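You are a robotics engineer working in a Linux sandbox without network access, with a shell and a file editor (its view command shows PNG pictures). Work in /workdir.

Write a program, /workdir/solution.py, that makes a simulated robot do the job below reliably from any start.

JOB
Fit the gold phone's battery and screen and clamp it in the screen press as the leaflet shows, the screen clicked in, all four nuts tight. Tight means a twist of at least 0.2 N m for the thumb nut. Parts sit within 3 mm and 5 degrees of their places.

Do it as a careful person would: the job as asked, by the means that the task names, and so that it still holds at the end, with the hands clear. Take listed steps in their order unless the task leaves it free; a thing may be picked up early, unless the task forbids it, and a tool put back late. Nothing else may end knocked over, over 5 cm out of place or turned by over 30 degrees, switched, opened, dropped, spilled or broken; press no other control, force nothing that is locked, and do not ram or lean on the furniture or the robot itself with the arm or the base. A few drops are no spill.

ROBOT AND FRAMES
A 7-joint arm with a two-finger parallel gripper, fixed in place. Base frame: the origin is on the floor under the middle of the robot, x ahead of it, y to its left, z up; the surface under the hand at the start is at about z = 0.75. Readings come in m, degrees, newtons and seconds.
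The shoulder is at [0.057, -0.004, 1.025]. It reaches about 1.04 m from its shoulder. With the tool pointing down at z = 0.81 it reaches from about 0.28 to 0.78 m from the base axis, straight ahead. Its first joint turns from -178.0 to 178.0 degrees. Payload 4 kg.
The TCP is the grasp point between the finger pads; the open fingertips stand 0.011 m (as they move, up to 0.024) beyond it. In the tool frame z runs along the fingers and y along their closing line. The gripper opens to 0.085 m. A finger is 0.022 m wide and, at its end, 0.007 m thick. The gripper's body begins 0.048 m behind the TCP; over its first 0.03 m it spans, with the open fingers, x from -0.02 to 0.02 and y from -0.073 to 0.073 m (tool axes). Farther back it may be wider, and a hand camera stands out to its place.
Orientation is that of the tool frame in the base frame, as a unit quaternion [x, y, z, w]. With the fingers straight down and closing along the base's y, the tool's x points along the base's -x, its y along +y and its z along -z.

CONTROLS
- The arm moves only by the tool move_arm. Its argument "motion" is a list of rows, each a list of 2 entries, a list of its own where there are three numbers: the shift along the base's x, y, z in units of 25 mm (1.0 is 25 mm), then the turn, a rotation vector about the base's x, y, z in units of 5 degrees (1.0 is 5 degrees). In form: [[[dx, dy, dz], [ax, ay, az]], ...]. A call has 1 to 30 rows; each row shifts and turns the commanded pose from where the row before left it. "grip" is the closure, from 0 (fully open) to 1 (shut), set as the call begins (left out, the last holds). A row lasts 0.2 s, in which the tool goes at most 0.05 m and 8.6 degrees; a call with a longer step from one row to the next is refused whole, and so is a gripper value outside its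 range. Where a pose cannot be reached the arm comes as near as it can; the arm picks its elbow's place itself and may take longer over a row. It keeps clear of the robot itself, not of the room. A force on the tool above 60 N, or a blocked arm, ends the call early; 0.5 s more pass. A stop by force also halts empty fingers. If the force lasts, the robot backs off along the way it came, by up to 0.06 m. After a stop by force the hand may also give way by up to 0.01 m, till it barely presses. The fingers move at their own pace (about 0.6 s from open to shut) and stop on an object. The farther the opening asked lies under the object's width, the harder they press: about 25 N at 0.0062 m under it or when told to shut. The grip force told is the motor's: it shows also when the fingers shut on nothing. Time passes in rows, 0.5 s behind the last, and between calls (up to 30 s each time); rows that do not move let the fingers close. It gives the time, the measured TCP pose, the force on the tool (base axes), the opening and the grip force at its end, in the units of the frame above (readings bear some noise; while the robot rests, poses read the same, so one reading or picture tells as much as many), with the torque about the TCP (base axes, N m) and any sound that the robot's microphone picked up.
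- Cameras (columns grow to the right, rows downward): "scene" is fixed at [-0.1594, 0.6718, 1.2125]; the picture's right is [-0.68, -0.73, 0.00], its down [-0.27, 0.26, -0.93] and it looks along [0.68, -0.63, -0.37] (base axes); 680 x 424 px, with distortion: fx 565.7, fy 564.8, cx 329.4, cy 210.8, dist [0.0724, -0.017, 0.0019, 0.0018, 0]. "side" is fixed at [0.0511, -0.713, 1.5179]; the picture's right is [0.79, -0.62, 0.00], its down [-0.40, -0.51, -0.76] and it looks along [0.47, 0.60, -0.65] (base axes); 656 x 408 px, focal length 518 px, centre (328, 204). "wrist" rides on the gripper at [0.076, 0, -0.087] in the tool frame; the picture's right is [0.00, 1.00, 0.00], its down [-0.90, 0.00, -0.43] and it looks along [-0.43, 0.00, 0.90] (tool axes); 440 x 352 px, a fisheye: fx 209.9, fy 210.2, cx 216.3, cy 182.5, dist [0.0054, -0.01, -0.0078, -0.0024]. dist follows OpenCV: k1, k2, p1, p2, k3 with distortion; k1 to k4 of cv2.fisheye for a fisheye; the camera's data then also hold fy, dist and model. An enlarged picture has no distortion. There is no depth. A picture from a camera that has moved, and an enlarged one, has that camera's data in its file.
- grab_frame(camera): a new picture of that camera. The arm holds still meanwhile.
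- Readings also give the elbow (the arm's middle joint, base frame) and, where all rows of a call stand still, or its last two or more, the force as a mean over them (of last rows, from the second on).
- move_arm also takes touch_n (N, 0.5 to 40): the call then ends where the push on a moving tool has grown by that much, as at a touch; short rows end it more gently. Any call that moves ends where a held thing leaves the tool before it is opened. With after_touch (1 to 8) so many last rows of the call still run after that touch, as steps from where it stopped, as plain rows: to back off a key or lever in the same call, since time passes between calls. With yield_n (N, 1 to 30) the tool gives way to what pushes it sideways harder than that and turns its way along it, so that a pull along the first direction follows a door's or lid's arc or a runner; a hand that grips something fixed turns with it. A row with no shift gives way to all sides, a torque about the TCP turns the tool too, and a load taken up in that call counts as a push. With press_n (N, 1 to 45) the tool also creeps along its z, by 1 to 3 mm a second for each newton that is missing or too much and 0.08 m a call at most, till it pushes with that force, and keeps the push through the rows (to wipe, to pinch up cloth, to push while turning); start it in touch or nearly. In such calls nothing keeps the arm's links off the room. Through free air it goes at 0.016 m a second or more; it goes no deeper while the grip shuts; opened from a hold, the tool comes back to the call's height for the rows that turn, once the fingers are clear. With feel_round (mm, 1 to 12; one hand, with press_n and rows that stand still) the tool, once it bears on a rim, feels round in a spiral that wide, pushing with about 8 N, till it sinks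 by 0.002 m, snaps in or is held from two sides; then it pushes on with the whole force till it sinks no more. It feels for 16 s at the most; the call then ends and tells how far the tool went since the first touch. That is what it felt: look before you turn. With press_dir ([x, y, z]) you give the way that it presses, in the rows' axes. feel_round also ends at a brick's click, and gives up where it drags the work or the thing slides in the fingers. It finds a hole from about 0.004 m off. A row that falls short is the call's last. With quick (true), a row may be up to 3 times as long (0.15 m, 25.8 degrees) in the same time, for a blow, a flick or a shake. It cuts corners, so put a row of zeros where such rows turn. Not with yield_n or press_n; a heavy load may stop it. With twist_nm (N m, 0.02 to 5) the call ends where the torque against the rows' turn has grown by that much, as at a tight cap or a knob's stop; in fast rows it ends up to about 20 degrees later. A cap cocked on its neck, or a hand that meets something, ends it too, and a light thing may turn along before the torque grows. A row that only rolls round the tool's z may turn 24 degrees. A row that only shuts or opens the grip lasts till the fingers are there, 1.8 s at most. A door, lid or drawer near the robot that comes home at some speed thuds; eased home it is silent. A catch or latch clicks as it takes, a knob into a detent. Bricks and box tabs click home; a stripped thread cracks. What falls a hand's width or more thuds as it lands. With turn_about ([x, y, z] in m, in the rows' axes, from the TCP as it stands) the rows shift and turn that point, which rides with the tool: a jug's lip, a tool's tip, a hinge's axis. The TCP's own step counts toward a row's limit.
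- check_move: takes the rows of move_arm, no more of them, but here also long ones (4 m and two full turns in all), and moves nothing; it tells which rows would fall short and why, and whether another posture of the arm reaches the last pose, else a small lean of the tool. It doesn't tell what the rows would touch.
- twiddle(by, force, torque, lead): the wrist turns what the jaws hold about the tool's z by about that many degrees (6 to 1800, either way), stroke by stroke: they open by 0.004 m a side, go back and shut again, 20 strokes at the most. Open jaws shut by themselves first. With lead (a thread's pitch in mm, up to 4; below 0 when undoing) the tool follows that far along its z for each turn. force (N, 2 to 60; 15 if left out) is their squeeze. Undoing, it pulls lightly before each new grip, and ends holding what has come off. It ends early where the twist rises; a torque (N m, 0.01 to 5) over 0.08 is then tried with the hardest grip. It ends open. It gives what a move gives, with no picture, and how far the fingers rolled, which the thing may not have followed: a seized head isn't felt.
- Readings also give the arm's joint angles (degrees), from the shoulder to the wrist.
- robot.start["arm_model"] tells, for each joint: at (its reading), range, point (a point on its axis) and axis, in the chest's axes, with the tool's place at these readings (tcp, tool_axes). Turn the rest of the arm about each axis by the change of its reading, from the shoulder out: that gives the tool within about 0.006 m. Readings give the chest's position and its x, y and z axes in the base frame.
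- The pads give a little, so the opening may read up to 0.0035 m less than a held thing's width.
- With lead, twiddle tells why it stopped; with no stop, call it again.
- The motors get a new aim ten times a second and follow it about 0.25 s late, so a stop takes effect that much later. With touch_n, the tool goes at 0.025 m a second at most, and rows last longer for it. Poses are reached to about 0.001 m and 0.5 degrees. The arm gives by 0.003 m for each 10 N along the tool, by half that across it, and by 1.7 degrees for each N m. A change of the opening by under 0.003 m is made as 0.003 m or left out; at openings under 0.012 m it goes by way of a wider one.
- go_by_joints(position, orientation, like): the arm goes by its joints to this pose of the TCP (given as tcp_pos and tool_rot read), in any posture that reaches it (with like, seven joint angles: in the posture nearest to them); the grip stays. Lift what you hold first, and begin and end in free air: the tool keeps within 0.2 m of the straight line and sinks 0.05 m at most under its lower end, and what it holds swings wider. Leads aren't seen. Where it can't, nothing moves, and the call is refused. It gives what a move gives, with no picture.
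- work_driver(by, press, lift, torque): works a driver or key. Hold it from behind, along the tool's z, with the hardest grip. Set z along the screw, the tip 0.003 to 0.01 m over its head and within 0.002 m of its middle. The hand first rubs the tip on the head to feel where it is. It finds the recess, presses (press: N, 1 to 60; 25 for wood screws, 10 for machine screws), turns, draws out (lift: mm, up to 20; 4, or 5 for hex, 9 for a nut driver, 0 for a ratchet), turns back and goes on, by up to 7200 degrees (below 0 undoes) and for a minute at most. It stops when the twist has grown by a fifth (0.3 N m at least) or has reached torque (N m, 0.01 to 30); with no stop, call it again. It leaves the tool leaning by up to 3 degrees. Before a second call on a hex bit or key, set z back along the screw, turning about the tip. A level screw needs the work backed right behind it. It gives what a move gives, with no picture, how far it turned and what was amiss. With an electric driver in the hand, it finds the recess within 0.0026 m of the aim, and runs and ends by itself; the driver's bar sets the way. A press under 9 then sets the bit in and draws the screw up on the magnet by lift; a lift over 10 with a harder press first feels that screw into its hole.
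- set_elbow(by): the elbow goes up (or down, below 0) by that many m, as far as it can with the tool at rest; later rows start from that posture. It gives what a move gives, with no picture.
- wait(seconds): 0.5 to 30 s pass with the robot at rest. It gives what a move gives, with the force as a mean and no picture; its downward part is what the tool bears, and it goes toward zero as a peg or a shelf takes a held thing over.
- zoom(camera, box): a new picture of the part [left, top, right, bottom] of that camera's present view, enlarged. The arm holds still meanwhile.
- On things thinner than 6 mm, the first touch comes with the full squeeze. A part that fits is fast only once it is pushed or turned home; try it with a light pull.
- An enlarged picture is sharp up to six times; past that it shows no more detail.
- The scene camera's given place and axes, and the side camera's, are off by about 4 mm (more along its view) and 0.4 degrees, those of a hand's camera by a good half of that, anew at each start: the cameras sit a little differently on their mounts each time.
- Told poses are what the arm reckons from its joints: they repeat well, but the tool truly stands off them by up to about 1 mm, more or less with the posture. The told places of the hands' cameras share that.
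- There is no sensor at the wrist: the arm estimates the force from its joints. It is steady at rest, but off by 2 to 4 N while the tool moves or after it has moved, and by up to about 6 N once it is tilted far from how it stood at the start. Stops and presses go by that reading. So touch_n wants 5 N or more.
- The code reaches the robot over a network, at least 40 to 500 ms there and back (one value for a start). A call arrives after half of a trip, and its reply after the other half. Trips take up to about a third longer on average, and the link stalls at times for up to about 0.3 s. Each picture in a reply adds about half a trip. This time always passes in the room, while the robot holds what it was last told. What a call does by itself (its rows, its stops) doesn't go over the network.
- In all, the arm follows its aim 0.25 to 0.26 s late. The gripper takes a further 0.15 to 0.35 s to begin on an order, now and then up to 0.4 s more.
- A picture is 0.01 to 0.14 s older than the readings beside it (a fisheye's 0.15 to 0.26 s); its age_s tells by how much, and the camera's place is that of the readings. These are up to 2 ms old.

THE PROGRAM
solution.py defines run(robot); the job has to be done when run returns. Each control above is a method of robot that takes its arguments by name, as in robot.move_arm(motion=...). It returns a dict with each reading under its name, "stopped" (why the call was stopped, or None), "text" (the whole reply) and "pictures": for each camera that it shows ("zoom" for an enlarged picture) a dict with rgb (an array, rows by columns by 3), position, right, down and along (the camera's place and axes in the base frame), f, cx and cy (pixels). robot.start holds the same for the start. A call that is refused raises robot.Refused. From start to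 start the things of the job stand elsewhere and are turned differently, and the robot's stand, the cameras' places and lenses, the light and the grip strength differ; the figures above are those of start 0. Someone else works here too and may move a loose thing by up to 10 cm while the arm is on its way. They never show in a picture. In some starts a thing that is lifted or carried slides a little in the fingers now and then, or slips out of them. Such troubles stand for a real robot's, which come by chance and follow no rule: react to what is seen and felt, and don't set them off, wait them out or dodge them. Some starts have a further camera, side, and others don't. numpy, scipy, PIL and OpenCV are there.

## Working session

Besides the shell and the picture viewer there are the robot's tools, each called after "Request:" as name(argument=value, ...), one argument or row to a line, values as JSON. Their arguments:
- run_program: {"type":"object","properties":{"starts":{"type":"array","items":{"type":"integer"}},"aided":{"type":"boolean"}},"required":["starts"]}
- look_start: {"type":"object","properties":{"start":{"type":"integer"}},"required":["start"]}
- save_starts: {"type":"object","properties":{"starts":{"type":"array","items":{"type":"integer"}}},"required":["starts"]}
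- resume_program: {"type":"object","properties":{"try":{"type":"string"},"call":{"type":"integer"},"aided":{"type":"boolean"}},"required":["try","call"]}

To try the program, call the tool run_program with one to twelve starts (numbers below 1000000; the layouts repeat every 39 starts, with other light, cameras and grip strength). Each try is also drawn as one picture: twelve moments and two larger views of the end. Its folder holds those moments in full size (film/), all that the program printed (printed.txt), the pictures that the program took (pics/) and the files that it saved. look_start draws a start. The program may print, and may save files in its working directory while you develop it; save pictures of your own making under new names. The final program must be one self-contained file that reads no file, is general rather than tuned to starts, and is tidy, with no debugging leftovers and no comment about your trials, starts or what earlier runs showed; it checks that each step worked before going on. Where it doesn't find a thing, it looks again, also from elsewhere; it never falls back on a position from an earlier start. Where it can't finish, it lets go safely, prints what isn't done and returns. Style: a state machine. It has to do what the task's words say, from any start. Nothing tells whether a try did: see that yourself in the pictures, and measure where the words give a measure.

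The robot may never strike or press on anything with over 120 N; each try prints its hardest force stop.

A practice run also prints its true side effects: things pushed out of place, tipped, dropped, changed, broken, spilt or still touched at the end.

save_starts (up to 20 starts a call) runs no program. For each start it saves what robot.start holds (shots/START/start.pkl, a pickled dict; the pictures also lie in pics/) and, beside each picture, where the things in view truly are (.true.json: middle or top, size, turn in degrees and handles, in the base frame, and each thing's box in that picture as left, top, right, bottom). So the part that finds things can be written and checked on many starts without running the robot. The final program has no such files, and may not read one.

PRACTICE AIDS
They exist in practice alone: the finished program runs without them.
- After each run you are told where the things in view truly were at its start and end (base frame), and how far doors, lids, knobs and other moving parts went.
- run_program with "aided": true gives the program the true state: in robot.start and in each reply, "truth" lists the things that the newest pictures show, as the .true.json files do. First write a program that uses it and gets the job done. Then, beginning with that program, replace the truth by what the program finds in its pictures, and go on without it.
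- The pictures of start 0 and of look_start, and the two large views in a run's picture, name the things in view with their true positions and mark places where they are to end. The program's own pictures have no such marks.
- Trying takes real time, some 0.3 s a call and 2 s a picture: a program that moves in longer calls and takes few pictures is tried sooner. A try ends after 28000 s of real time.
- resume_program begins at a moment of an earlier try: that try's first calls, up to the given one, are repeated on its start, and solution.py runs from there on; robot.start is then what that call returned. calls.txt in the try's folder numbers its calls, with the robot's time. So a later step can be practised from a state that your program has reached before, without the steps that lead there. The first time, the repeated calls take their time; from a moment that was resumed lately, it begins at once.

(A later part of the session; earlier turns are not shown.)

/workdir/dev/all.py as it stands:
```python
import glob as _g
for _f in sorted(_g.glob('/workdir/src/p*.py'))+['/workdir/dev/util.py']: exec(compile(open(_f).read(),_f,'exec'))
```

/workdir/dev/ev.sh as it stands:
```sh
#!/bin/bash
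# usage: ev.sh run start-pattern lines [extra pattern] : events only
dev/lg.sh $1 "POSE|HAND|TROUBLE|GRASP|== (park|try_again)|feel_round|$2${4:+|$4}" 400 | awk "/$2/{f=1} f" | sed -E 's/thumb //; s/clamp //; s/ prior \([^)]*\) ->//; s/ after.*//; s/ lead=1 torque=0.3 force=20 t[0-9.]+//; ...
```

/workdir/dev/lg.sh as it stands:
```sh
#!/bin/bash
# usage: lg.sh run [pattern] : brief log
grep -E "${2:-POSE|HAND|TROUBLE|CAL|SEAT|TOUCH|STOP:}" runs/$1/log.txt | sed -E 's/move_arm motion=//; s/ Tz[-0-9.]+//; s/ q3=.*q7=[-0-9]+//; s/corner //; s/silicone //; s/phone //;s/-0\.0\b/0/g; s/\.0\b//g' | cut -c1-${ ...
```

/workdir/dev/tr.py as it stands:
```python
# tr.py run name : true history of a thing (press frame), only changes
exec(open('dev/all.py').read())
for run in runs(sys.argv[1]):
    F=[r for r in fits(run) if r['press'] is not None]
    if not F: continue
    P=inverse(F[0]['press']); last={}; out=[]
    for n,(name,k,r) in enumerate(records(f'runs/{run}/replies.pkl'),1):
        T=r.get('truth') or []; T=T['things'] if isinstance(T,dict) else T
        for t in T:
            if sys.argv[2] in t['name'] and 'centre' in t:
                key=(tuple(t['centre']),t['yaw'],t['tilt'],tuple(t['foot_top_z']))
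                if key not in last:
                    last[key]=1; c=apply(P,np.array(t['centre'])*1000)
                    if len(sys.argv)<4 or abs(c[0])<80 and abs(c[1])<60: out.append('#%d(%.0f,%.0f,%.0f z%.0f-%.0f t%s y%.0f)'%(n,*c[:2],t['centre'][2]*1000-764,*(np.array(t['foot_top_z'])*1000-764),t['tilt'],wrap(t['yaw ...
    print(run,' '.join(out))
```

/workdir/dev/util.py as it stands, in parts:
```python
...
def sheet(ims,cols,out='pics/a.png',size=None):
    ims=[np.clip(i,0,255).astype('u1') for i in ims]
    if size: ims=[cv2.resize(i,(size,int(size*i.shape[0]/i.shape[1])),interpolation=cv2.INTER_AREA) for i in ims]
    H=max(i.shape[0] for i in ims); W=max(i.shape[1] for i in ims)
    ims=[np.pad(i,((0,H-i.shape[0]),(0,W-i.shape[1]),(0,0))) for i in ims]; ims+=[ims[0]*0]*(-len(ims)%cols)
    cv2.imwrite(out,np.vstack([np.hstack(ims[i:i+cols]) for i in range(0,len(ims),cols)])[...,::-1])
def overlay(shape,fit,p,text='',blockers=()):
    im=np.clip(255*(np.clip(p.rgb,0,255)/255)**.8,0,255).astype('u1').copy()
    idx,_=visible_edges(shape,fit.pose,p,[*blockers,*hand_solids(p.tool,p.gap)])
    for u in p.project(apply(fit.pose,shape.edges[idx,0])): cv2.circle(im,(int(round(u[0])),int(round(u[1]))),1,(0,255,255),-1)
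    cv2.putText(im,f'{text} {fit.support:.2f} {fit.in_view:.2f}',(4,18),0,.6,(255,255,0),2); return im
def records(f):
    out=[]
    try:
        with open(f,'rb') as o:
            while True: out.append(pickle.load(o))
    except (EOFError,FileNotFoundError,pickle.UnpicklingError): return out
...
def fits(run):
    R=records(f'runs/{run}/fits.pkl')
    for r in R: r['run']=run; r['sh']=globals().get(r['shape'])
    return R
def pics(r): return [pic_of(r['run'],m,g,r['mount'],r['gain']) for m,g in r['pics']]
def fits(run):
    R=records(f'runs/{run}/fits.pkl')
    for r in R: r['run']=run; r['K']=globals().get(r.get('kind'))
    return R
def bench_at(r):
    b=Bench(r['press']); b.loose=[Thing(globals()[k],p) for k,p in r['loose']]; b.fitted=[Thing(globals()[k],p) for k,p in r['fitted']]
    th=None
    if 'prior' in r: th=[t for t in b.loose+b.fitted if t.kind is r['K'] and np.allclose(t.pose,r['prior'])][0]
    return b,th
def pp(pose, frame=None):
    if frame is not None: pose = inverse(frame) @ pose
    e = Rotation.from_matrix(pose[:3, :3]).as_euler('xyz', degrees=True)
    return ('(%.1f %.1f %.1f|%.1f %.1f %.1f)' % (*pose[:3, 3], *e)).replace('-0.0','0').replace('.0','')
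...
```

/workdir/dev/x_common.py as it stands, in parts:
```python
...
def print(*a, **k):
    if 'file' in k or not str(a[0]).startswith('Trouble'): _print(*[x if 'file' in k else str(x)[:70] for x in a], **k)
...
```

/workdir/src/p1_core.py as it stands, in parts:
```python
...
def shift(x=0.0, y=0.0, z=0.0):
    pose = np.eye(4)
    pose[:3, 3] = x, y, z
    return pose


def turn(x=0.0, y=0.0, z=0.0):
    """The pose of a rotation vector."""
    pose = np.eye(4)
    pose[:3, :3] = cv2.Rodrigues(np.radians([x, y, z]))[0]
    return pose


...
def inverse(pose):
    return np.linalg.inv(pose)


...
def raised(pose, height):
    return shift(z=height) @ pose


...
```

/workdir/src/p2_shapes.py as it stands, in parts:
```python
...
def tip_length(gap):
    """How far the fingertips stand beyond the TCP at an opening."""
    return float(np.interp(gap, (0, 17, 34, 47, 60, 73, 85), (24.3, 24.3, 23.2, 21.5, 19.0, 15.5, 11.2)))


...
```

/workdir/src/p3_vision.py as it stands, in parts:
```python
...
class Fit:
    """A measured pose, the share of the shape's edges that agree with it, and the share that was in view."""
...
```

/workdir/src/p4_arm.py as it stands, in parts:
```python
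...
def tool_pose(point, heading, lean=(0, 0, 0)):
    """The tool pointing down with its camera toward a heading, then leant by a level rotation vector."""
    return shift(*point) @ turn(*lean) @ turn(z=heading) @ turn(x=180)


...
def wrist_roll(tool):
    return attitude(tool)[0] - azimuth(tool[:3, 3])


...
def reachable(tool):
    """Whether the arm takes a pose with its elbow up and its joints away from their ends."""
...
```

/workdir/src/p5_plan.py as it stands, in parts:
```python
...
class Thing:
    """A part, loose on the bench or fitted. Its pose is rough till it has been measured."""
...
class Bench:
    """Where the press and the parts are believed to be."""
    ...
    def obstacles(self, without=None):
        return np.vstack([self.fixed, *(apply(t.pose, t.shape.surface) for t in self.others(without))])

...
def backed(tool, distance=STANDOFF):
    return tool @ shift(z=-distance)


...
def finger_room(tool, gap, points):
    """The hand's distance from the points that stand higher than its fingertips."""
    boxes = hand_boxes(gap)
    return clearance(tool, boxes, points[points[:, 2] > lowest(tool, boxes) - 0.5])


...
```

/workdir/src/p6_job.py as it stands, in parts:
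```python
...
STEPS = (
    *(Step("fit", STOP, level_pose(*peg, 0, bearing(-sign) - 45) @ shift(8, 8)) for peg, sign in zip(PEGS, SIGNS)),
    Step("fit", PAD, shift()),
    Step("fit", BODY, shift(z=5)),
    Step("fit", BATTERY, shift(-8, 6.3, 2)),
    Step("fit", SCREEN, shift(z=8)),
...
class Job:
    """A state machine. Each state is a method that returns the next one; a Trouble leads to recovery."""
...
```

```bash
cd /workdir && grep -l "left the tool" runs/*/log.txt runs/*/printed.txt runs/*/calls.txt 2>/dev/null; for r in runs/*/log.txt; do grep -H -B3 "left the tool" $r | sed -E 's/move_arm motion=//; s/ q3=.*q7=[-0-9]+//; s/runs.//; s/.log.txt//' | cut -c1-150; done; for r in runs/016*/log.txt; do echo $r $(grep -c "== pick" $r) $(grep HAND $r | sed -E 's/.*\(//; s/\)//; s/\|/ /' | awk '{if ($1*$1+$2*$2+$3*$3>2.2) printf "[%s] ", $0}'); done
```

```text
runs/010_start0/log.txt
runs/013_start0/log.txt
runs/013_start1/log.txt
runs/013_start2/log.txt
runs/013_start3/log.txt
runs/014_start0/log.txt
runs/015_start0/log.txt
runs/015_start12/log.txt
runs/015_start6/log.txt
runs/016_start0/log.txt
runs/016_start12/log.txt
runs/016_start3/log.txt
runs/016_start6/log.txt
runs/010_start0/printed.txt
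runs/013_start1/printed.txt
runs/015_start0/printed.txt
runs/015_start12/printed.txt
runs/015_start6/printed.txt
010_start0-#37 1 grip=1.0 t232.1 (210.3 -9.9 18.6|0.1 -0.1 0.1) F[-2.5, 1.1, 1.2] Tz-0.24 g58.0/24.8  
010_start0-expected (-0.6 -0.7 -0.9|-0.1 0.1 0.2)
010_start0-#38 5 t233.7 (210.6 -9.8 62.6|0.1 -0.1 0.1) F[-0.9, 0.4, -0.9] Tz-0.25 g58.0/24.7  
010_start0:#39 8 t235.5 (85.4 -3.2 81.4|0.1 -0.1 0.3) F[-1.0, -0.8, 0.9] Tz-0.17 g0.0/2.2 STOP:stopped in row 5: the held thing left the tool 
013_start0-#104 5 press_n=16 t136.8 (0.5 -0.1 30.3|-0.2 -0.5 -89.8) F[-5.1, -2.0, 15.4] Tz-0.21 g31.1/1.9  
013_start0-#105 5 press_n=24 t138.4 (-0.3 -0.5 29.4|-0.5 -0.7 -89.8) F[-8.1, -3.7, 24.4] Tz-0.22 g31.6/5.3  
013_start0-#106 5 press_n=32 t140.5 (-1.5 -1.7 28.4|-0.6 -1.1 -90.0) F[-8.5, -5.6, 30.6] Tz-0.21 g32.5/8.8  
013_start0:#107 5 press_n=42 t142.4 (1.6 -2.5 23.2|0.7 -0.6 -90.0) F[-2.8, -0.9, 4.2] Tz-0.25 g33.3/0.0 STOP:stopped in row 5: the held thing left the
--
013_start0-#129 5 press_n=24 t190.5 (38.4 -0.4 23.2|-0.7 -0.2 -90.1) F[-8.1, -2.7, 25.0] Tz-0.32 g30.8/3.6  
013_start0-#130 5 press_n=32 t192.1 (38.3 -0.4 23.1|-0.7 -0.3 -90.1) F[-9.5, -3.2, 32.0] Tz-0.34 g31.1/4.6  
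013_start0-#131 5 press_n=42 t193.7 (38.5 -0.4 23.0|-1.0 -0.3 -90.1) F[-14.1, -5.2, 42.0] Tz-0.33 g31.9/6.3  
013_start0:#132 3 t195.1 (38.7 0.3 23.6|-0.3 0.0 -89.7) F[-1.1, -0.5, 3.3] Tz-0.3 g29.1/0.0 STOP:stopped in row 3: the held thing left the tool 
--
013_start0-#143 5 press_n=24 t210.4 (-37.3 -0.9 23.3|-0.0 -0.1 -89.7) F[-7.8, -1.3, 23.3] Tz-0.16 g30.8/3.4  
013_start0-#144 5 press_n=32 t212.0 (-37.0 -0.9 23.0|-0.2 -0.1 -89.7) F[-10.7, -2.0, 31.9] Tz-0.16 g31.9/5.5  
013_start0-#145 5 press_n=42 t214.2 (-36.5 -0.9 22.6|-0.2 -0.3 -89.7) F[-15.1, -3.1, 43.0] Tz-0.14 g33.3/9.6  
013_start0:#146 3 t215.4 (-38.5 -0.8 24.4|0.1 -0.2 -89.8) F[-0.9, -1.1, 4.8] Tz-0.14 g20.4/0.3 STOP:stopped in row 2: the held thing left the tool 
013_start1-#50 1 grip=1.0 t83.1 (-205.7 146.8 17.9|-0.0 0.2 179.8) F[1.6, 0.6, 3.7] Tz0.03 g54.8/38.6  
013_start1-expected (0.7 0.3 -0.6|0.0 0.2 0.2)
013_start1-#51 5 t85.1 (-205.3 147.1 62.1|-0.0 0.2 179.8) F[1.6, 0.0, -1.3] Tz-0.09 g54.8/38.5  
013_start1:#52 13 t88.6 (209.4 -11.6 87.0|-0.1 -0.2 -179.9) F[-0.1, 0.7, 0.5] Tz-0.04 g0.0/6.9 STOP:stopped in row 12: the held thing left the tool 
013_start2-#84 5 press_n=24 t117.2 (-0.9 -2.4 31.3|-0.6 -1.3 -90.2) F[-5.7, -1.6, 24.0] Tz-0.07 g32.0/5.4  
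013_start2-#85 5 press_n=32 t118.8 (-0.6 -3.9 30.7|-0.2 -1.7 -90.2) F[-8.5, -2.3, 32.6] Tz-0.02 g32.4/8.5  
013_start2-#86 5 press_n=42 t120.9 (-0.5 -5.1 30.2|0.1 -1.9 -90.2) F[-9.9, -1.9, 41.8] Tz-0.04 g33.1/11.7  
013_start2:#87 3 t122.9 (1.1 -1.5 32.7|0.2 -0.8 -90.1) F[-1.8, 0.3, 2.4] Tz-0.12 g29.6/0.1 STOP:stopped in row 3: the held thing left the tool 
--
013_start2-#108 5 press_n=16 t166.7 (37.2 -1.4 29.5|-0.3 -0.8 -90.1) F[-1.7, -2.5, 14.1] Tz-0.09 g31.6/2.5  
013_start2-#109 5 press_n=24 t168.8 (41.5 -2.9 24.9|0.3 -1.0 -89.9) F[-2.4, 1.7, 18.8] Tz-0.11 g35.5/3.8  
013_start2-#110 5 press_n=32 t171.1 (44.7 -4.2 22.9|0.9 -1.0 -89.8) F[-6.2, 2.6, 31.5] Tz-0.1 g36.3/9.6  
013_start2:#111 5 press_n=42 t172.9 (49.8 -5.4 15.7|1.1 -1.1 -89.7) F[-3.2, 1.3, 6.5] Tz-0.15 g55.4/3.0 STOP:stopped in row 5: the held thing left the
--
013_start2-#125 5 press_n=16 t192.5 (-37.1 -1.9 28.8|0.3 -0.5 -89.8) F[-1.6, 1.7, 12.5] Tz0.09 g32.0/1.8  
013_start2-#126 5 press_n=24 t194.1 (-36.8 -2.2 28.0|-0.3 -0.5 -89.8) F[-5.3, 1.4, 23.7] Tz0.1 g32.8/6.3  
013_start2-#127 5 press_n=32 t195.8 (-38.3 -3.5 27.6|-0.6 -0.6 -89.8) F[-6.6, 0.4, 29.5] Tz0.02 g32.4/4.8  
013_start2:#128 5 press_n=42 t197.9 (-49.8 -5.4 19.1|-1.1 -1.2 -90.6) F[-4.3, -0.5, 11.2] Tz-0.19 g43.7/6.9 STOP:stopped in row 5: the held thing left
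013_start3-#82 5 press_n=24 t112.5 (0.2 -0.3 31.7|-0.1 -0.3 -90.8) F[-4.3, 0.0, 24.1] Tz0.04 g31.1/2.9  ['heard: snap']
013_start3-#83 5 press_n=32 t114.6 (0.0 -1.4 31.6|0.0 -0.5 -90.8) F[-5.9, -0.4, 32.6] Tz0.06 g30.7/4.9  
013_start3-#84 5 press_n=42 t117.2 (0.3 -3.4 32.2|-0.1 -0.7 -90.7) F[-7.2, -0.5, 43.0] Tz0.11 g26.3/15.4  
013_start3:#85 3 t118.5 (0.6 -1.0 32.7|0.1 -0.2 -90.8) F[1.8, 0.7, 2.3] Tz0.0 g29.2/0.0 STOP:stopped in row 2: the held thing left the tool 
--
013_start3-#108 5 press_n=24 t164.9 (38.8 -0.3 31.6|0.0 -0.3 -91.1) F[-3.8, -1.1, 22.9] Tz-0.12 g31.1/2.7  
013_start3-#109 5 press_n=32 t166.5 (38.7 -1.2 31.4|0.0 -0.5 -91.1) F[-5.5, -1.9, 31.3] Tz-0.21 g30.7/4.9  
013_start3-#110 5 press_n=42 t168.1 (38.5 -2.0 31.1|0.2 -0.5 -91.1) F[-8.3, -2.1, 42.5] Tz-0.25 g32.6/7.1  
013_start3:#111 3 t169.5 (38.2 -1.2 32.4|0.1 -0.5 -90.7) F[1.1, 1.0, 2.3] Tz0.01 g28.9/0.0 STOP:stopped in row 3: the held thing left the tool 
--
013_start3-#122 5 press_n=24 t187.0 (-37.0 -0.4 31.5|-0.2 -0.3 -90.4) F[-4.5, -0.1, 23.8] Tz0.32 g30.3/3.0  
013_start3-#123 5 press_n=32 t188.6 (-37.1 -1.2 31.1|-0.2 -0.5 -90.4) F[-6.7, 0.5, 32.2] Tz0.37 g31.1/4.7  
013_start3-#124 5 press_n=42 t190.2 (-36.7 -2.5 31.0|-0.3 -0.6 -90.3) F[-8.9, 0.2, 42.3] Tz0.41 g32.6/7.5  
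013_start3:#125 3 t191.6 (-36.8 -1.4 32.4|-0.0 -0.6 -90.6) F[0.8, -0.1, 1.3] Tz0.15 g28.9/0.0 STOP:stopped in row 3: the held thing left the tool 
014_start0-#110 4 t146.8 (0.6 0.4 31.9|0.2 -0.3 -90.1) F[0.0, 0.2, 9.6] Tz-0.21 g24.1/0.0  
014_start0-#111 4 t148.2 (1.0 0.6 32.3|0.2 -0.1 -90.1) F[-0.4, 0.2, 5.3] Tz-0.2 g23.5/0.0  
014_start0-#112 4 t149.6 (2.1 0.6 32.8|0.2 0.0 -90.1) F[-1.3, -0.8, 4.1] Tz-0.22 g22.7/0.0  
014_start0:#113 4 t150.8 (2.1 1.5 32.8|0.1 0.1 -90.1) F[-1.4, -1.1, 2.1] Tz-0.23 g23.2/0.1 STOP:stopped in row 4: the held thing left the tool 
015_start0-#345 1 grip=1.0 t477.7 (-0.1 -0.2 21.3|-0.2 0.0 -179.9) F[-0.5, -0.1, 1.1] Tz-0.29 g58.0/24.7  
015_start0-#346 4 t479.1 (-0.5 0.1 61.0|0.0 0.0 -179.9) F[-1.9, -0.5, -0.7] Tz-0.21 g58.0/24.5  
015_start0-== carry fit silicone pad [4] after #346
015_start0:#347 2 t480.1 (-0.3 0.5 83.1|-0.0 -0.2 -180.0) F[0.8, 0.0, -0.3] Tz-0.22 g23.5/3.3 STOP:stopped in row 2: the held thing left the tool 
015_start0:!! TROUBLE in carry a move was stopped: stopped in row 2: the held thing left the tool; the commanded pose is now the measured one
015_start12-#417 wait seconds=0.5 t712.7 (-7.5 7.6 38.9|-0.1 -7.5 -90.3) F[-1.3, -0.3, 1.2] Tz-0.05 g68.0/25.9  
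015_start12-#418 12 touch_n=6 t716.0 (-13.6 7.0 33.2|-0.2 -8.1 -90.6) F[-0.9, -5.4, 6.8] Tz0.0 g52.9/9.5 STOP:stopped in row 12: TOUCH 
015_start12-== try_again fit battery [6] after #418
015_start12:#419 4 t717.5 (-27.9 7.4 49.0|-2.2 -8.0 -90.8) F[0.2, -0.6, 2.0] Tz-0.05 g0.0/21.0 STOP:stopped in row 3: the held thing left the tool 
015_start12:!! TROUBLE in try_again a move was stopped: stopped in row 3: the held thing left the tool; the commanded pose is now the measured one
015_start6-#372 wait seconds=0.5 t514.4 (-0.7 1.7 22.0|3.3 -0.3 -179.8) F[-1.3, -0.9, 0.5] Tz0.18 g72.0/0.1  
015_start6-#373 wait seconds=0.5 t515.5 (-0.7 1.6 22.1|3.3 -0.3 -179.8) F[-1.1, -0.9, 0.7] Tz0.19 g72.0/0.1  
015_start6-#374 1 grip=1.0 t517.4 (-0.7 8.7 26.2|3.1 -0.2 179.8) F[-15.6, -1.3, 11.5] Tz0.12 g39.1/23.9  
015_start6:#375 4 t518.7 (-0.6 16.8 57.4|1.1 -0.3 179.8) F[-15.4, 0.1, 8.9] Tz-0.07 g4.0/22.0 STOP:stopped in row 3: the held thing left the tool 
015_start6:!! TROUBLE in pick a move was stopped: stopped in row 3: the held thing left the tool; the commanded pose is now the measured one
015_start6-== recover fit silicone pad [4] after #375
015_start6:#376 4 t519.9 (-0.9 11.1 87.9|2.3 -0.3 179.8) F[-0.4, -1.4, 0.1] Tz0.03 g0.0/21.0 STOP:stopped in row 4: the held thing left the tool 
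015_start6:!! TROUBLE in recover a move was stopped: stopped in row 4: the held thing left the tool; the commanded pose is now the measured one
--
015_start6-#418 9 touch_n=8 t585.6 (0.9 2.2 20.7|3.2 -0.4 -179.8) F[1.4, -2.2, 1.1] Tz0.22 g72.0/0.0  
015_start6-#419 wait seconds=0.5 t586.7 (0.8 2.2 20.8|3.2 -0.4 -179.8) F[1.5, -2.0, 1.0] Tz0.22 g72.0/0.2  
015_start6-#420 1 grip=1.0 t588.9 (0.4 8.2 26.2|3.4 -0.2 179.8) F[-14.3, -3.1, 12.0] Tz0.13 g40.4/24.3  
015_start6:#421 4 t590.2 (0.4 18.3 53.7|0.6 -0.0 -179.8) F[-16.7, -0.2, 12.1] Tz0.3 g5.6/24.2 STOP:stopped in row 3: the held thing left the tool 
015_start6:!! TROUBLE in pick a move was stopped: stopped in row 3: the held thing left the tool; the commanded pose is now the measured one
--
015_start6-#423 wait seconds=0.5 t592.4 (0.4 18.4 53.5|0.8 -0.0 -179.8) F[-16.4, -0.4, 11.7] Tz0.3 g5.6/24.1  
015_start6-#424 zoom camera=wrist box=[117, 101, 310, 294]
015_start6-  HAND silicone pad None
015_start6:#425 8 t595.8 (-6.2 56.4 99.2|1.9 -0.0 -179.8) F[-0.1, -0.8, -0.8] Tz0.01 g0.0/21.3 STOP:stopped in row 4: the held thing left the tool 
015_start6:!! TROUBLE in park a move was stopped: stopped in row 4: the held thing left the tool; the commanded pose is now the measured one
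--
015_start6-#467 wait seconds=0.5 t662.5 (0.0 2.6 21.4|-3.4 0.2 0.4) F[-0.5, -0.7, -0.3] Tz0.22 g72.5/0.0  
015_start6-#468 wait seconds=0.5 t663.5 (0.0 2.5 21.5|-3.4 0.2 0.4) F[-0.5, -0.8, -0.3] Tz0.21 g72.5/0.0  
015_start6-#469 1 grip=1.0 t665.7 (0.1 8.8 26.6|-3.0 0.1 0.2) F[-16.5, -2.5, 11.2] Tz-0.16 g38.9/25.9  
015_start6:#470 4 t667.3 (0.0 13.0 62.1|-1.5 0.0 -0.0) F[-18.9, -0.2, 13.0] Tz-0.16 g4.3/22.7 STOP:stopped in row 3: the held thing left the tool 
015_start6:!! TROUBLE in pick a move was stopped: stopped in row 3: the held thing left the tool; the commanded pose is now the measured one
015_start6-== recover fit silicone pad [4] after #470
015_start6:#471 4 t668.4 (0.2 6.0 90.7|-2.8 0.0 -0.0) F[0.4, -0.4, -0.8] Tz0.07 g0.0/21.4 STOP:stopped in row 4: the held thing left the tool 
015_start6:!! TROUBLE in recover a move was stopped: stopped in row 4: the held thing left the tool; the commanded pose is now the measured one
016_start0-#400 wait seconds=0.5 t612.9 (-205.0 147.7 14.6|0.3 0.0 179.9) F[-0.2, -0.2, -0.3] Tz-0.26 g69.2/0.1  
016_start0-#401 wait seconds=0.5 t614.0 (-205.0 147.7 14.6|0.3 0.0 179.9) F[-0.2, -0.2, -0.3] Tz-0.21 g69.2/0.1  
016_start0-#402 1 grip=0.39 t615.2 (-204.8 147.8 14.8|0.1 0.2 179.9) F[0.0, 0.3, -0.1] Tz-0.27 g54.9/7.6  
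016_start0:#403 4 t617.0 (-205.2 147.2 54.8|-0.2 -0.2 179.9) F[-1.0, -0.3, 1.2] Tz-0.39 g50.7/0.1 STOP:stopped in row 4: the held thing left the tool 
016_start0:!! TROUBLE in pick a move was stopped in row 4: the held thing left the tool
--
016_start0-#860 wait seconds=0.5 t1414.4 (27.5 46.3 73.7|-3.9 -2.8 140.8) F[-0.1, -0.6, 0.3] Tz-0.36 g39.5/0.0  
016_start0-#861 wait seconds=0.5 t1415.5 (27.5 46.4 73.6|-3.9 -3.0 140.8) F[-0.1, -0.6, 0.2] Tz-0.38 g39.5/0.0  
016_start0-#862 1 grip=1.0 t1416.8 (27.8 46.7 73.7|-4.0 -2.9 140.8) F[-1.8, 0.3, 0.5] Tz-0.39 g25.5/24.7  
016_start0:#863 4 t1417.9 (27.3 46.1 113.5|-3.7 -2.8 140.8) F[-0.9, 0.0, -0.8] Tz-0.38 g0.0/20.4 STOP:stopped in row 4: the held thing left the tool 
016_start0:!! TROUBLE in pick a move was stopped in row 4: the held thing left the tool
--
016_start0-#1083 wait seconds=0.5 t1846.1 (87.4 96.4 16.1|12.8 -34.9 176.5) F[-1.3, 1.1, 3.0] Tz-0.27 g39.5/0.1  
016_start0-#1084 wait seconds=0.5 t1847.2 (87.4 96.4 16.1|12.8 -34.9 176.5) F[-1.3, 1.1, 3.0] Tz-0.25 g39.5/0.1  
016_start0-#1085 1 grip=1.0 t1848.6 (87.4 96.3 16.1|12.8 -34.9 176.5) F[-1.2, 1.1, 3.1] Tz-0.27 g25.5/24.5  
016_start0:#1086 4 t1850.2 (87.4 96.5 56.2|12.8 -34.9 176.5) F[-2.2, -0.2, 0.5] Tz-0.16 g0.0/20.1 STOP:stopped in row 4: the held thing left the tool 
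016_start0:!! TROUBLE in pick a move was stopped in row 4: the held thing left the tool
016_start12-#344 1 grip=0.42 t605.5 (210.1 -10.5 18.5|0.2 -0.0 -179.7) F[-1.4, -0.7, 1.6] Tz0.03 g58.0/21.0  
016_start12-#345 4 t607.1 (210.1 -10.9 57.8|-0.0 0.0 -179.7) F[0.0, 0.6, -1.0] Tz-0.05 g58.0/21.8  
016_start12-== carry fit phone body [5] after #345
016_start12:#346 8 t609.6 (-0.9 0.3 83.4|-0.0 0.0 -179.7) F[-1.7, 0.5, 0.3] Tz-0.08 g49.3/0.1 STOP:stopped in row 8: the held thing left the tool 
016_start12:!! TROUBLE in carry a move was stopped in row 8: the held thing left the tool
--
016_start12-#434 5 t768.3 (-7.4 -0.5 40.7|0.3 17.7 -89.6) F[0.5, 0.1, 0.9] Tz-0.02 g65.5/4.6  
016_start12-#435 wait seconds=0.5 t769.7 (-7.4 -0.5 40.9|0.3 17.7 -89.6) F[0.3, 0.3, 0.8] Tz-0.01 g65.2/4.5  
016_start12-#436 wait seconds=0.5 t771.1 (-7.4 -0.5 41.0|0.3 17.7 -89.6) F[0.5, 0.1, 1.2] Tz-0.02 g63.4/0.1  
016_start12:#437 4 t771.9 (-6.8 -1.6 43.1|0.3 17.7 -89.6) F[-0.6, 0.8, 1.4] Tz-0.06 g63.4/0.1 STOP:stopped in row 1: the held thing left the tool 
016_start12:!! TROUBLE in insert a move was stopped in row 1: the held thing left the tool
--
016_start12-#908 wait seconds=0.5 t1595.8 (117.5 -71.6 15.4|-0.7 -14.5 -16.1) F[0.3, 0.8, -0.3] Tz-0.14 g39.6/0.1  
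016_start12-#909 wait seconds=0.5 t1597.1 (117.5 -71.6 15.3|-0.7 -14.5 -16.1) F[0.4, 0.9, -0.2] Tz-0.13 g39.6/0.1  
016_start12-#910 1 grip=1.0 t1598.6 (117.5 -71.5 15.4|-0.7 -14.5 -16.1) F[0.2, 0.7, -0.2] Tz-0.14 g24.8/26.3  
016_start12:#911 4 t1600.3 (117.4 -71.4 55.6|-0.7 -14.5 -16.1) F[-0.4, 0.6, -0.5] Tz-0.16 g0.0/21.5 STOP:stopped in row 4: the held thing left the too
016_start12:!! TROUBLE in pick a move was stopped in row 4: the held thing left the tool
--
016_start12-#1175 wait seconds=0.5 t2213.4 (28.0 46.4 73.6|-0.2 -4.5 121.9) F[0.5, 2.3, 1.4] Tz0.09 g39.6/0.2  
016_start12-#1176 wait seconds=0.5 t2214.8 (28.0 46.4 73.6|-0.2 -4.6 121.9) F[0.3, 2.1, 1.4] Tz0.09 g39.6/0.0  
016_start12-#1177 1 grip=1.0 t2216.3 (28.5 46.8 73.7|-0.2 -4.6 121.9) F[-0.8, 4.0, 1.3] Tz0.08 g25.9/25.7  
016_start12:#1178 4 t2217.8 (27.3 46.8 113.6|0.0 -4.5 121.8) F[0.2, 1.5, 0.6] Tz-0.04 g0.0/20.9 STOP:stopped in row 4: the held thing left the tool 
016_start12:!! TROUBLE in pick a move was stopped in row 4: the held thing left the tool
016_start3-#865 wait seconds=0.5 t1425.0 (27.3 46.3 74.5|-4.0 -2.7 121.7) F[0.5, 0.1, 0.7] Tz0.0 g39.6/0.0  
016_start3-#866 wait seconds=0.5 t1426.2 (27.4 46.3 74.5|-4.0 -2.7 121.7) F[0.6, 0.2, 0.7] Tz0.0 g39.6/0.1  
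016_start3-#867 1 grip=1.0 t1427.4 (27.4 46.3 74.6|-4.0 -2.7 121.7) F[0.6, 0.2, 0.9] Tz0.0 g25.9/25.9  
016_start3:#868 4 t1428.6 (27.1 46.5 114.4|-3.9 -2.6 121.7) F[0.7, 1.5, 0.6] Tz-0.01 g0.0/20.7 STOP:stopped in row 4: the held thing left the tool 
016_start3:!! TROUBLE in pick a move was stopped in row 4: the held thing left the tool
--
016_start3-#1069 wait seconds=0.5 t1765.8 (66.3 109.6 14.6|0.1 0.1 -97.8) F[1.6, 1.0, -0.3] Tz0.16 g39.2/0.1  
016_start3-#1070 wait seconds=0.5 t1767.0 (66.3 109.7 14.5|0.1 0.1 -97.8) F[1.5, 1.1, -0.3] Tz0.16 g39.2/0.1  
016_start3-#1071 1 grip=1.0 t1768.4 (66.3 109.6 14.5|0.1 0.1 -97.8) F[2.0, 1.1, -0.5] Tz0.15 g25.5/25.6  
016_start3:#1072 4 t1769.8 (65.8 109.9 54.5|0.1 0.1 -97.7) F[1.1, 1.1, -1.2] Tz-0.11 g0.0/19.7 STOP:stopped in row 4: the held thing left the tool 
016_start3:!! TROUBLE in pick a move was stopped in row 4: the held thing left the tool
016_start6-#902 9 touch_n=8 t1412.5 (28.8 46.9 74.0|-2.0 -4.2 135.7) F[1.6, -0.6, 0.3] Tz0.33 g40.0/0.1  
016_start6-#903 wait seconds=0.5 t1413.7 (28.8 46.8 74.1|-1.9 -4.3 135.7) F[1.6, -0.4, 0.3] Tz0.33 g40.0/0.1  
016_start6-#904 1 grip=1.0 t1414.8 (28.7 46.7 74.1|-1.9 -4.3 135.7) F[1.9, -0.8, 0.4] Tz0.33 g26.0/25.9  
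016_start6:#905 4 t1416.0 (29.2 47.1 114.0|-1.8 -4.3 135.7) F[0.7, 1.4, 0.3] Tz-0.01 g0.0/20.8 STOP:stopped in row 4: the held thing left the tool 
016_start6:!! TROUBLE in pick a move was stopped in row 4: the held thing left the tool
runs/016_start0/log.txt 24 [-0.8 0.0 -2.3 -0.0 2.2 0.1] [-4.4 -0.0 0.0 0.0 0.0 0.0] [-2.2 0.0 -0.1 -0.0 1.7 -0.0] [-1.4 0.0 -1.8 -0.0 0.2 0.0]
runs/016_start1/log.txt 4
runs/016_start12/log.txt 33 [-0.0 2.8 -3.9 -5.6 0.0 -0.0] [0.7 -0.0 -2.5 -0.0 -2.2 -0.0] [-3.8 0.0 -0.0 -0.0 -0.0 -0.0] [-1.6 0.0 -0.8 -0.0 2.9 -0.0] [-1.1 -0.0 -2.0 0.0 -1.6 -0.0]
runs/016_start2/log.txt 8
runs/016_start3/log.txt 20 [1.0 -0.0 -3.2 -0.0 -2.0 0.0] [2.5 -0.0 3.0 0.0 4.4 -0.0] [-3.8 0.0 0.0 -0.0 0.0 0.0] [-1.7 0.0 -1.7 -0.0 -1.4 0.0] [-4.9 0.0 0.0 -0.0 -0.0 -0.0]
runs/016_start4/log.txt 13 [-0.4 0.1 2.1 0.1 1.9 0.2]
runs/016_start6/log.txt 24 [-0.0 -2.1 -1.7 -0.6 0.0 0.0] [-0.9 -0.0 -2.0 0.0 2.1 -0.0] [-1.3 -0.0 -0.8 0.0 2.5 0.0] [-4.7 0.0 0.0 -0.0 0.0 0.0] [3.5 -0.0 4.4 0.0 4.4 0.0] [-3.4 0.0 0.0 -0.0 0.0 0.0]
runs/016_start7/log.txt 15 [2.0 -0.0 -0.0 0.0 -0.0 0.0] [-1.6 0.0 -1.5 -0.0 0.3 -0.0]
```

```bash
cd /workdir && cat >> dev/util.py <<'X'
def states(run): return records(f'runs/{run}/states.pkl')
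def bench_of(S):
    b=Bench(S['press']); th=None
    if isinstance(S['risers'],dict): b.risers={globals()[k]:p for k,p in S['risers'].items()}
    else: b.fixed=np.vstack([b.fixed,S['risers']])
    for lst,key in ((b.loose,'loose'),(b.fitted,'fitted')):
        for k,pose,m,cur in S[key]:
            t=Thing(globals()[k],pose); t.measured=m; lst.append(t)
            if cur: th=t
    return b,th
def target_of(S,b):
    J=Job.__new__(Job); J.bench=b; J.steps=list(STEPS[len(STEPS)-S['left']:]); return J.target
X
cat > /tmp/t.py <<'X'
exec(open('dev/all.py').read())
SS=[S for S in states('016_start12') if S['state']=='plan' and S['left']==len(STEPS)-11]
S=SS[2]; b,th=bench_of(S); T=target_of(S,b)
print(pp(b.press),[(t.kind.name,pp(t.pose,b.press)) for t in b.loose])
for h in (0,180):
    tool=th.pose@tool_pose((0,0,6),h)@shift(z=3-tip_length(18)); print(h,wrist_roll(tool),[reachable(p) for p in (tool,backed(tool))],finger_room(tool,32,b.obstacles(th)))
    for sp in (0,180):
        seat=T@inverse(th.pose@turn(z=sp))@tool; pts=b.obstacles(th); print('  ',wrist_roll(seat),reachable(seat),reachable(raised(seat,50)),finger_room(seat,24,pts[pts[:,2]>T[2,3]+8]))
X
python /tmp/t.py; for s in 0 3 4 6 12; do dev/lg.sh 016_start$s "== insert|TOUCH" | grep -A1 -E "insert fit (battery|screen)" | grep TOUCH | cut -d'(' -f2 | cut -c1-62; done
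```

```text
(632.9 -226.2 763.7|0 0 90) [('clamp bar', '(49.7 110.1 -13.7|0 0 -179.9)'), ('clamp bar', '(-380 -86 -10.7|0 0 -30)'), ('thumb nut', '(-48 180 -13.7|0 0 0)'), ('thumb nut', '(122 -72 -10.7|0 0 0)'), ('thumb nut', '(362 -92 -10.7|0 0 0)'), ('thumb nut', '(360 148 -10.7|0 0 0)')]
0 -68.97105420819442 [True, True] 0.18591107085460123
   -160.89959952633004 False False 25.0
   19.100400473669964 True True 25.0
180 111.0289457918056 [True, True] 0.18591107085460123
   19.100400473669936 True True 25.0
   -160.89959952633004 False False 25.0
-7.8 7.3 28.3|0 -6.2 -90.1) F[-1.5, 0.1, 0.6] g68/11.7 STOP:st
0.3 -0.6 32.8|0 -0.2 0.3) F[-1.5, 0.3, 0.9] g54.9/7.5 STOP:sto
-8.3 4.5 26.8|-0.5 0.1 -89.9) F[0.7, 0.3, 2.6] g68.1/12.4 STOP
-0.9 -0.5 32.4|0 0 -180) F[1.5, 2.1, 2.1] g54.8/9.5 STOP:stopp
-7.7 6.2 27.1|-0.2 0.1 -89.9) F[-1.1, 1, 0.2] g68/17 STOP:stop
-8.2 7.1 27.7|-0.1 -6 -89.8) F[1.1, -0.4, 0.2] g67.9/14.4 STOP
-8.2 5.3 28.3|-0.4 12.6 -89.8) F[0.7, -0.3, 2.3] g67.9/14.4 ST
-1 0.1 32.3|0 -0.2 -179.8) F[-0.5, -0.9, -0.9] g55.2/9.3 STOP:
-6.8 7.9 27.3|-0.4 -6 -89.9) F[-0.5, -1, 1.7] g68/12.6 STOP:st
-7.2 5.7 26.9|0.1 -0.2 -90) F[0.1, 0.3, 2.5] g68/12.8 STOP:sto
0.2 -0.4 32|0.1 -0.1 -179.7) F[-0.2, 1, 2.2] g54.7/7.9 STOP:st
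```

```bash
cd /workdir && python dev/tr.py '016_start1' 'stop' | tr ' ' '\n' | paste -sd' ' | sed -E 's/ z[-0-9]+//g' | cut -c1-900; dev/ev.sh 016_start1 'POSE' 22 | cut -c1-90; python -c "
import importlib
for m in ('mujoco','pybullet','numba'):
    print(m, importlib.util.find_spec(m) is not None)" 2>&1 | tail -3
```

```text
016_start1 #1(301,43,1 t0 y-90) #1(94,89,-2 t0 y-115) #1(19,-88,-2 t0 y-47) #1(167,189,1 t10 y169) #81(19,-88,38 t0 y-47) #82(41,-46,92 t0 y37) #83(110,-124,-2 t180 y180) #164(95,89,-2 t0 y-114) #165(94,89,39 t0 y-114) #166(95,90,38 t0 y-114) #169(59,110,38 t0 y-120) #170(60,109,10 t0 y-120) #171(63,108,8 t18 y-120) #172(73,106,-2 t0 y-118) #190(73,106,38 t0 y-118) #191(73,106,37 t0 y-118) #193(68,120,24 t90 y-90) #194(68,120,12 t90 y-90) #195(85,118,-2 t180 y-112) #249(167,188,2 t10 y170) #250(167,187,42 t10 y170) #251(167,188,42 t10 y170) #254(149,128,41 t1 y151) #255(149,129,12 t1 y151) #256(149,131,2 t1 y151) #257(300,41,1 t0 y-89) #257(148,127,1 t0 y151) #258(300,40,1 t0 y-89)
  POSE stop (20.4 -88.1 -13.3|0 0 -46.4) 0.92 1.00
  GRASP ('(0 -8 29.6|0 0 -90)',(0,-8,15),(42),True)
!! TROUBLE in carry synthetic drop
  POSE stop (110.8 -123.6 10.3|179.9 -0.2 -179.5) 0.82 0.89
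  GRASP None
!! TROUBLE in plan the stop cannot be grasped where it lies
  POSE stop (95 89.6 -13.3|0.1 0.2 -114.3) 0.90 1.00
  GRASP ('(-8 0 29.6|0 0 0)',(-8,0,15),(42),False)
== park fit stop [18]
  HAND stop (-0.8 0 0|0 0 0)
  POSE stop (59.7 113.9 10.9|-179.8 0.1 152.2) 0.56 1.00
  GRASP ('(3.8 0 0.4|-180 54 -180)',(-8,0,15),(42),np.False_)
== park fit stop [18]
  HAND stop None
  POSE stop (72.9 123.1 11.6|-176.2 1.6 165.9) 0.31 1.00
!! TROUBLE in inspect the stop is not seen where it was expected
  POSE stop (166.6 186.7 -10.4|9.3 1.8 169.2) 0.88 1.00
  GRASP ('(-9.5 0 29.5|0 6 180)',(-8,0,15),(42),np.False_)
== park fit stop [18]
  HAND stop (0.7 0 0|0 0 0)
  POSE stop (148.5 127.3 -10.4|0.2 -0.3 150.8) 0.76 1.00
  GRASP ('(0 -8 29.6|0 0 90)',(0,-8,15),(42),True)
    print(m, importlib.util.find_spec(m) is not None)
             ^^^^^^^^^^^^^^
AttributeError: module 'importlib' has no attribute 'util'
```

```bash
cd /workdir && rm -f pics/a.png && python - <<'X'
exec(open('dev/all.py').read())
R=[r for r in fits('016_start1') if r['tag']=='pose']; print([r['n'] for r in R])
R7=[r for r in fits('016_start7') if r['tag']=='pose' and r['kind']=='NUT' and r['pose'][2,2]<-.9]; print([r['n'] for r in R7])
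ims=[]
for r in (R[1],R[4],R7[0]):
    b,th=bench_at(r)
    for p in pics(r): ims.append(overlay(r['K'].shape,Fit(r['pose'],r['support'],r['in_view']),p,str(r['n'])))
r=[r for r in fits('016_start12') if r['tag']=='pose' and r['kind']=='PLATE'][1]
ims+=[p.rgb for p in pics(r)]
sheet(ims,4,size=400)
X
```

```text
[71, 120, 155, 180, 204, 240, 266]
[378, 520, 775, 949, 1106]
```

View /workdir/pics/a.png

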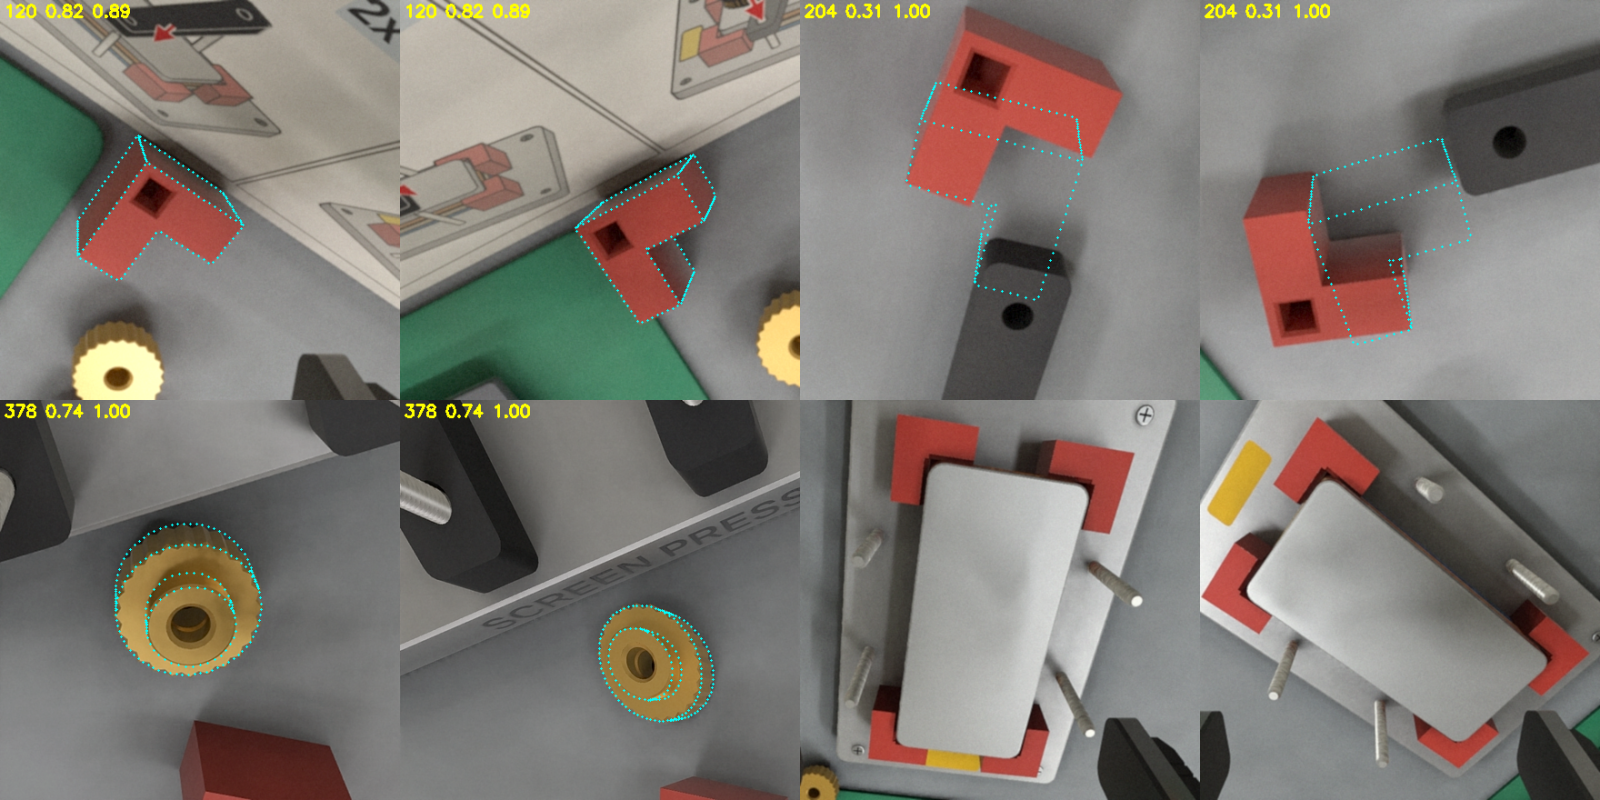

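```bash
cd /workdir && cat runs/016*/log.txt | grep -oE "heard[^']*" | sort | uniq -c; cat runs/016*/log.txt | grep -oE "STOP:.*" | sed -E 's/in row [0-9]+//; s/\[.*//; s/[0-9.]+/N/g' | sort | uniq -c | cut -c1-200; for s in 0 3 6 12 7; do dev/lg.sh 016_start$s "== |TOUCH|feel_round|SEAT|HAND thumb" | awk '/insert fit thumb/{f=1} /== (release|carry|recover|park)/{if(f)print "--",$2; f=0} f' | sed -E 's/.*SEAT \([^ ]+ [^ ]+ ([^|]+)\|([^ ]+ [^ ]+).*/S\1(\2)/; s/.*feel_round.* \([^ ]+ [^ ]+ ([^|]+)\|.*/FR\1/; s/.*touch_n.* \([^ ]+ [^ ]+ ([^|]+)\|.*/T\1/; s/== ([a-z_]+).*/\1/' | paste -sd' ' | sed 's/insert/\n/g'; done
```

```text
      4 heard: snap
    151 STOP:stopped : TOUCH 
      6 STOP:stopped : it sank and bears again, or is held from two sides 
     10 STOP:stopped : the held thing left the tool 
      7 STOP:the twist at the wrist rose to the torque asked for 

 S74.8(0 -2) T74 start_thread T72.1 -- release 
 S74.1(0 -2.1) T73.2 start_thread T71.9 -- release 
 S74.8(0 -2) T74.6 start_thread T73.9 -- release 
 S75.1(0 4.1) T85.2 FR85.3 try_again -- carry 
 S75.1(0 4.1) T85.1 FR85.3 try_again -- carry 
 S75.1(0 4.1) T85.1 FR85.2 try_again -- recover 
 S73.7(0 -1.7) T72.5 start_thread T71.7 -- release 
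 S76.7(0 -0.2) T75.2 start_thread T74.2 -- release

 S74.2(0 0) T72.6 start_thread T71.6 -- release 
 S74.3(0 0) T74.8 start_thread T73.8 -- release 
 S73.8(0 0) T73.9 start_thread T73.4 -- release 
 S71.7(0 -4.4) T84.9 FR84.9 try_again -- carry 
 S75.7(0 1.4) T84.9 FR85.6 try_again -- carry 
 S75.7(0 1.4) T84.7 FR85.1 try_again -- carry 
 S75.7(0 1.4) T84.5 FR85 try_again -- recover

 S73.8(0 0) T73.8 start_thread T73.1 -- release 
 S73.7(0 0) T73.7 start_thread T72.9 -- release 
 S74.5(0 -2.5) T73.9 start_thread T73 -- release 
 S74.4(0 0) T84.8 FR84.8 try_again -- carry 
 S74.4(0 0) T84.6 FR84.7 try_again -- carry 
 S70.1(0 -4.4) T84.8 FR84.8 try_again -- recover 
 S73.9(0 0) T85.5 FR85.2 try_again -- carry 
 S73.9(0 0) T84.7 FR84.9 try_again -- carry 
 S73.9(0 0) T85.3 FR85.2 try_again -- recover 
 S73.6(0 0) T85.4 FR85.6 try_again -- carry

 S75.3(0 -2.9) T74.2 start_thread T73.3 -- release 
 S73.9(0 0) T74.2 start_thread T73.6 -- release 
 S75.9(0 0) T76.5 start_thread T75.8 -- release

 S74(0 0) T73.5 start_thread T72.7 -- release 
 S76(0 -0.3) T74.3 start_thread T73.8 -- release 
 S74.5(0 0) T73.6 start_thread T72.7 -- release
```

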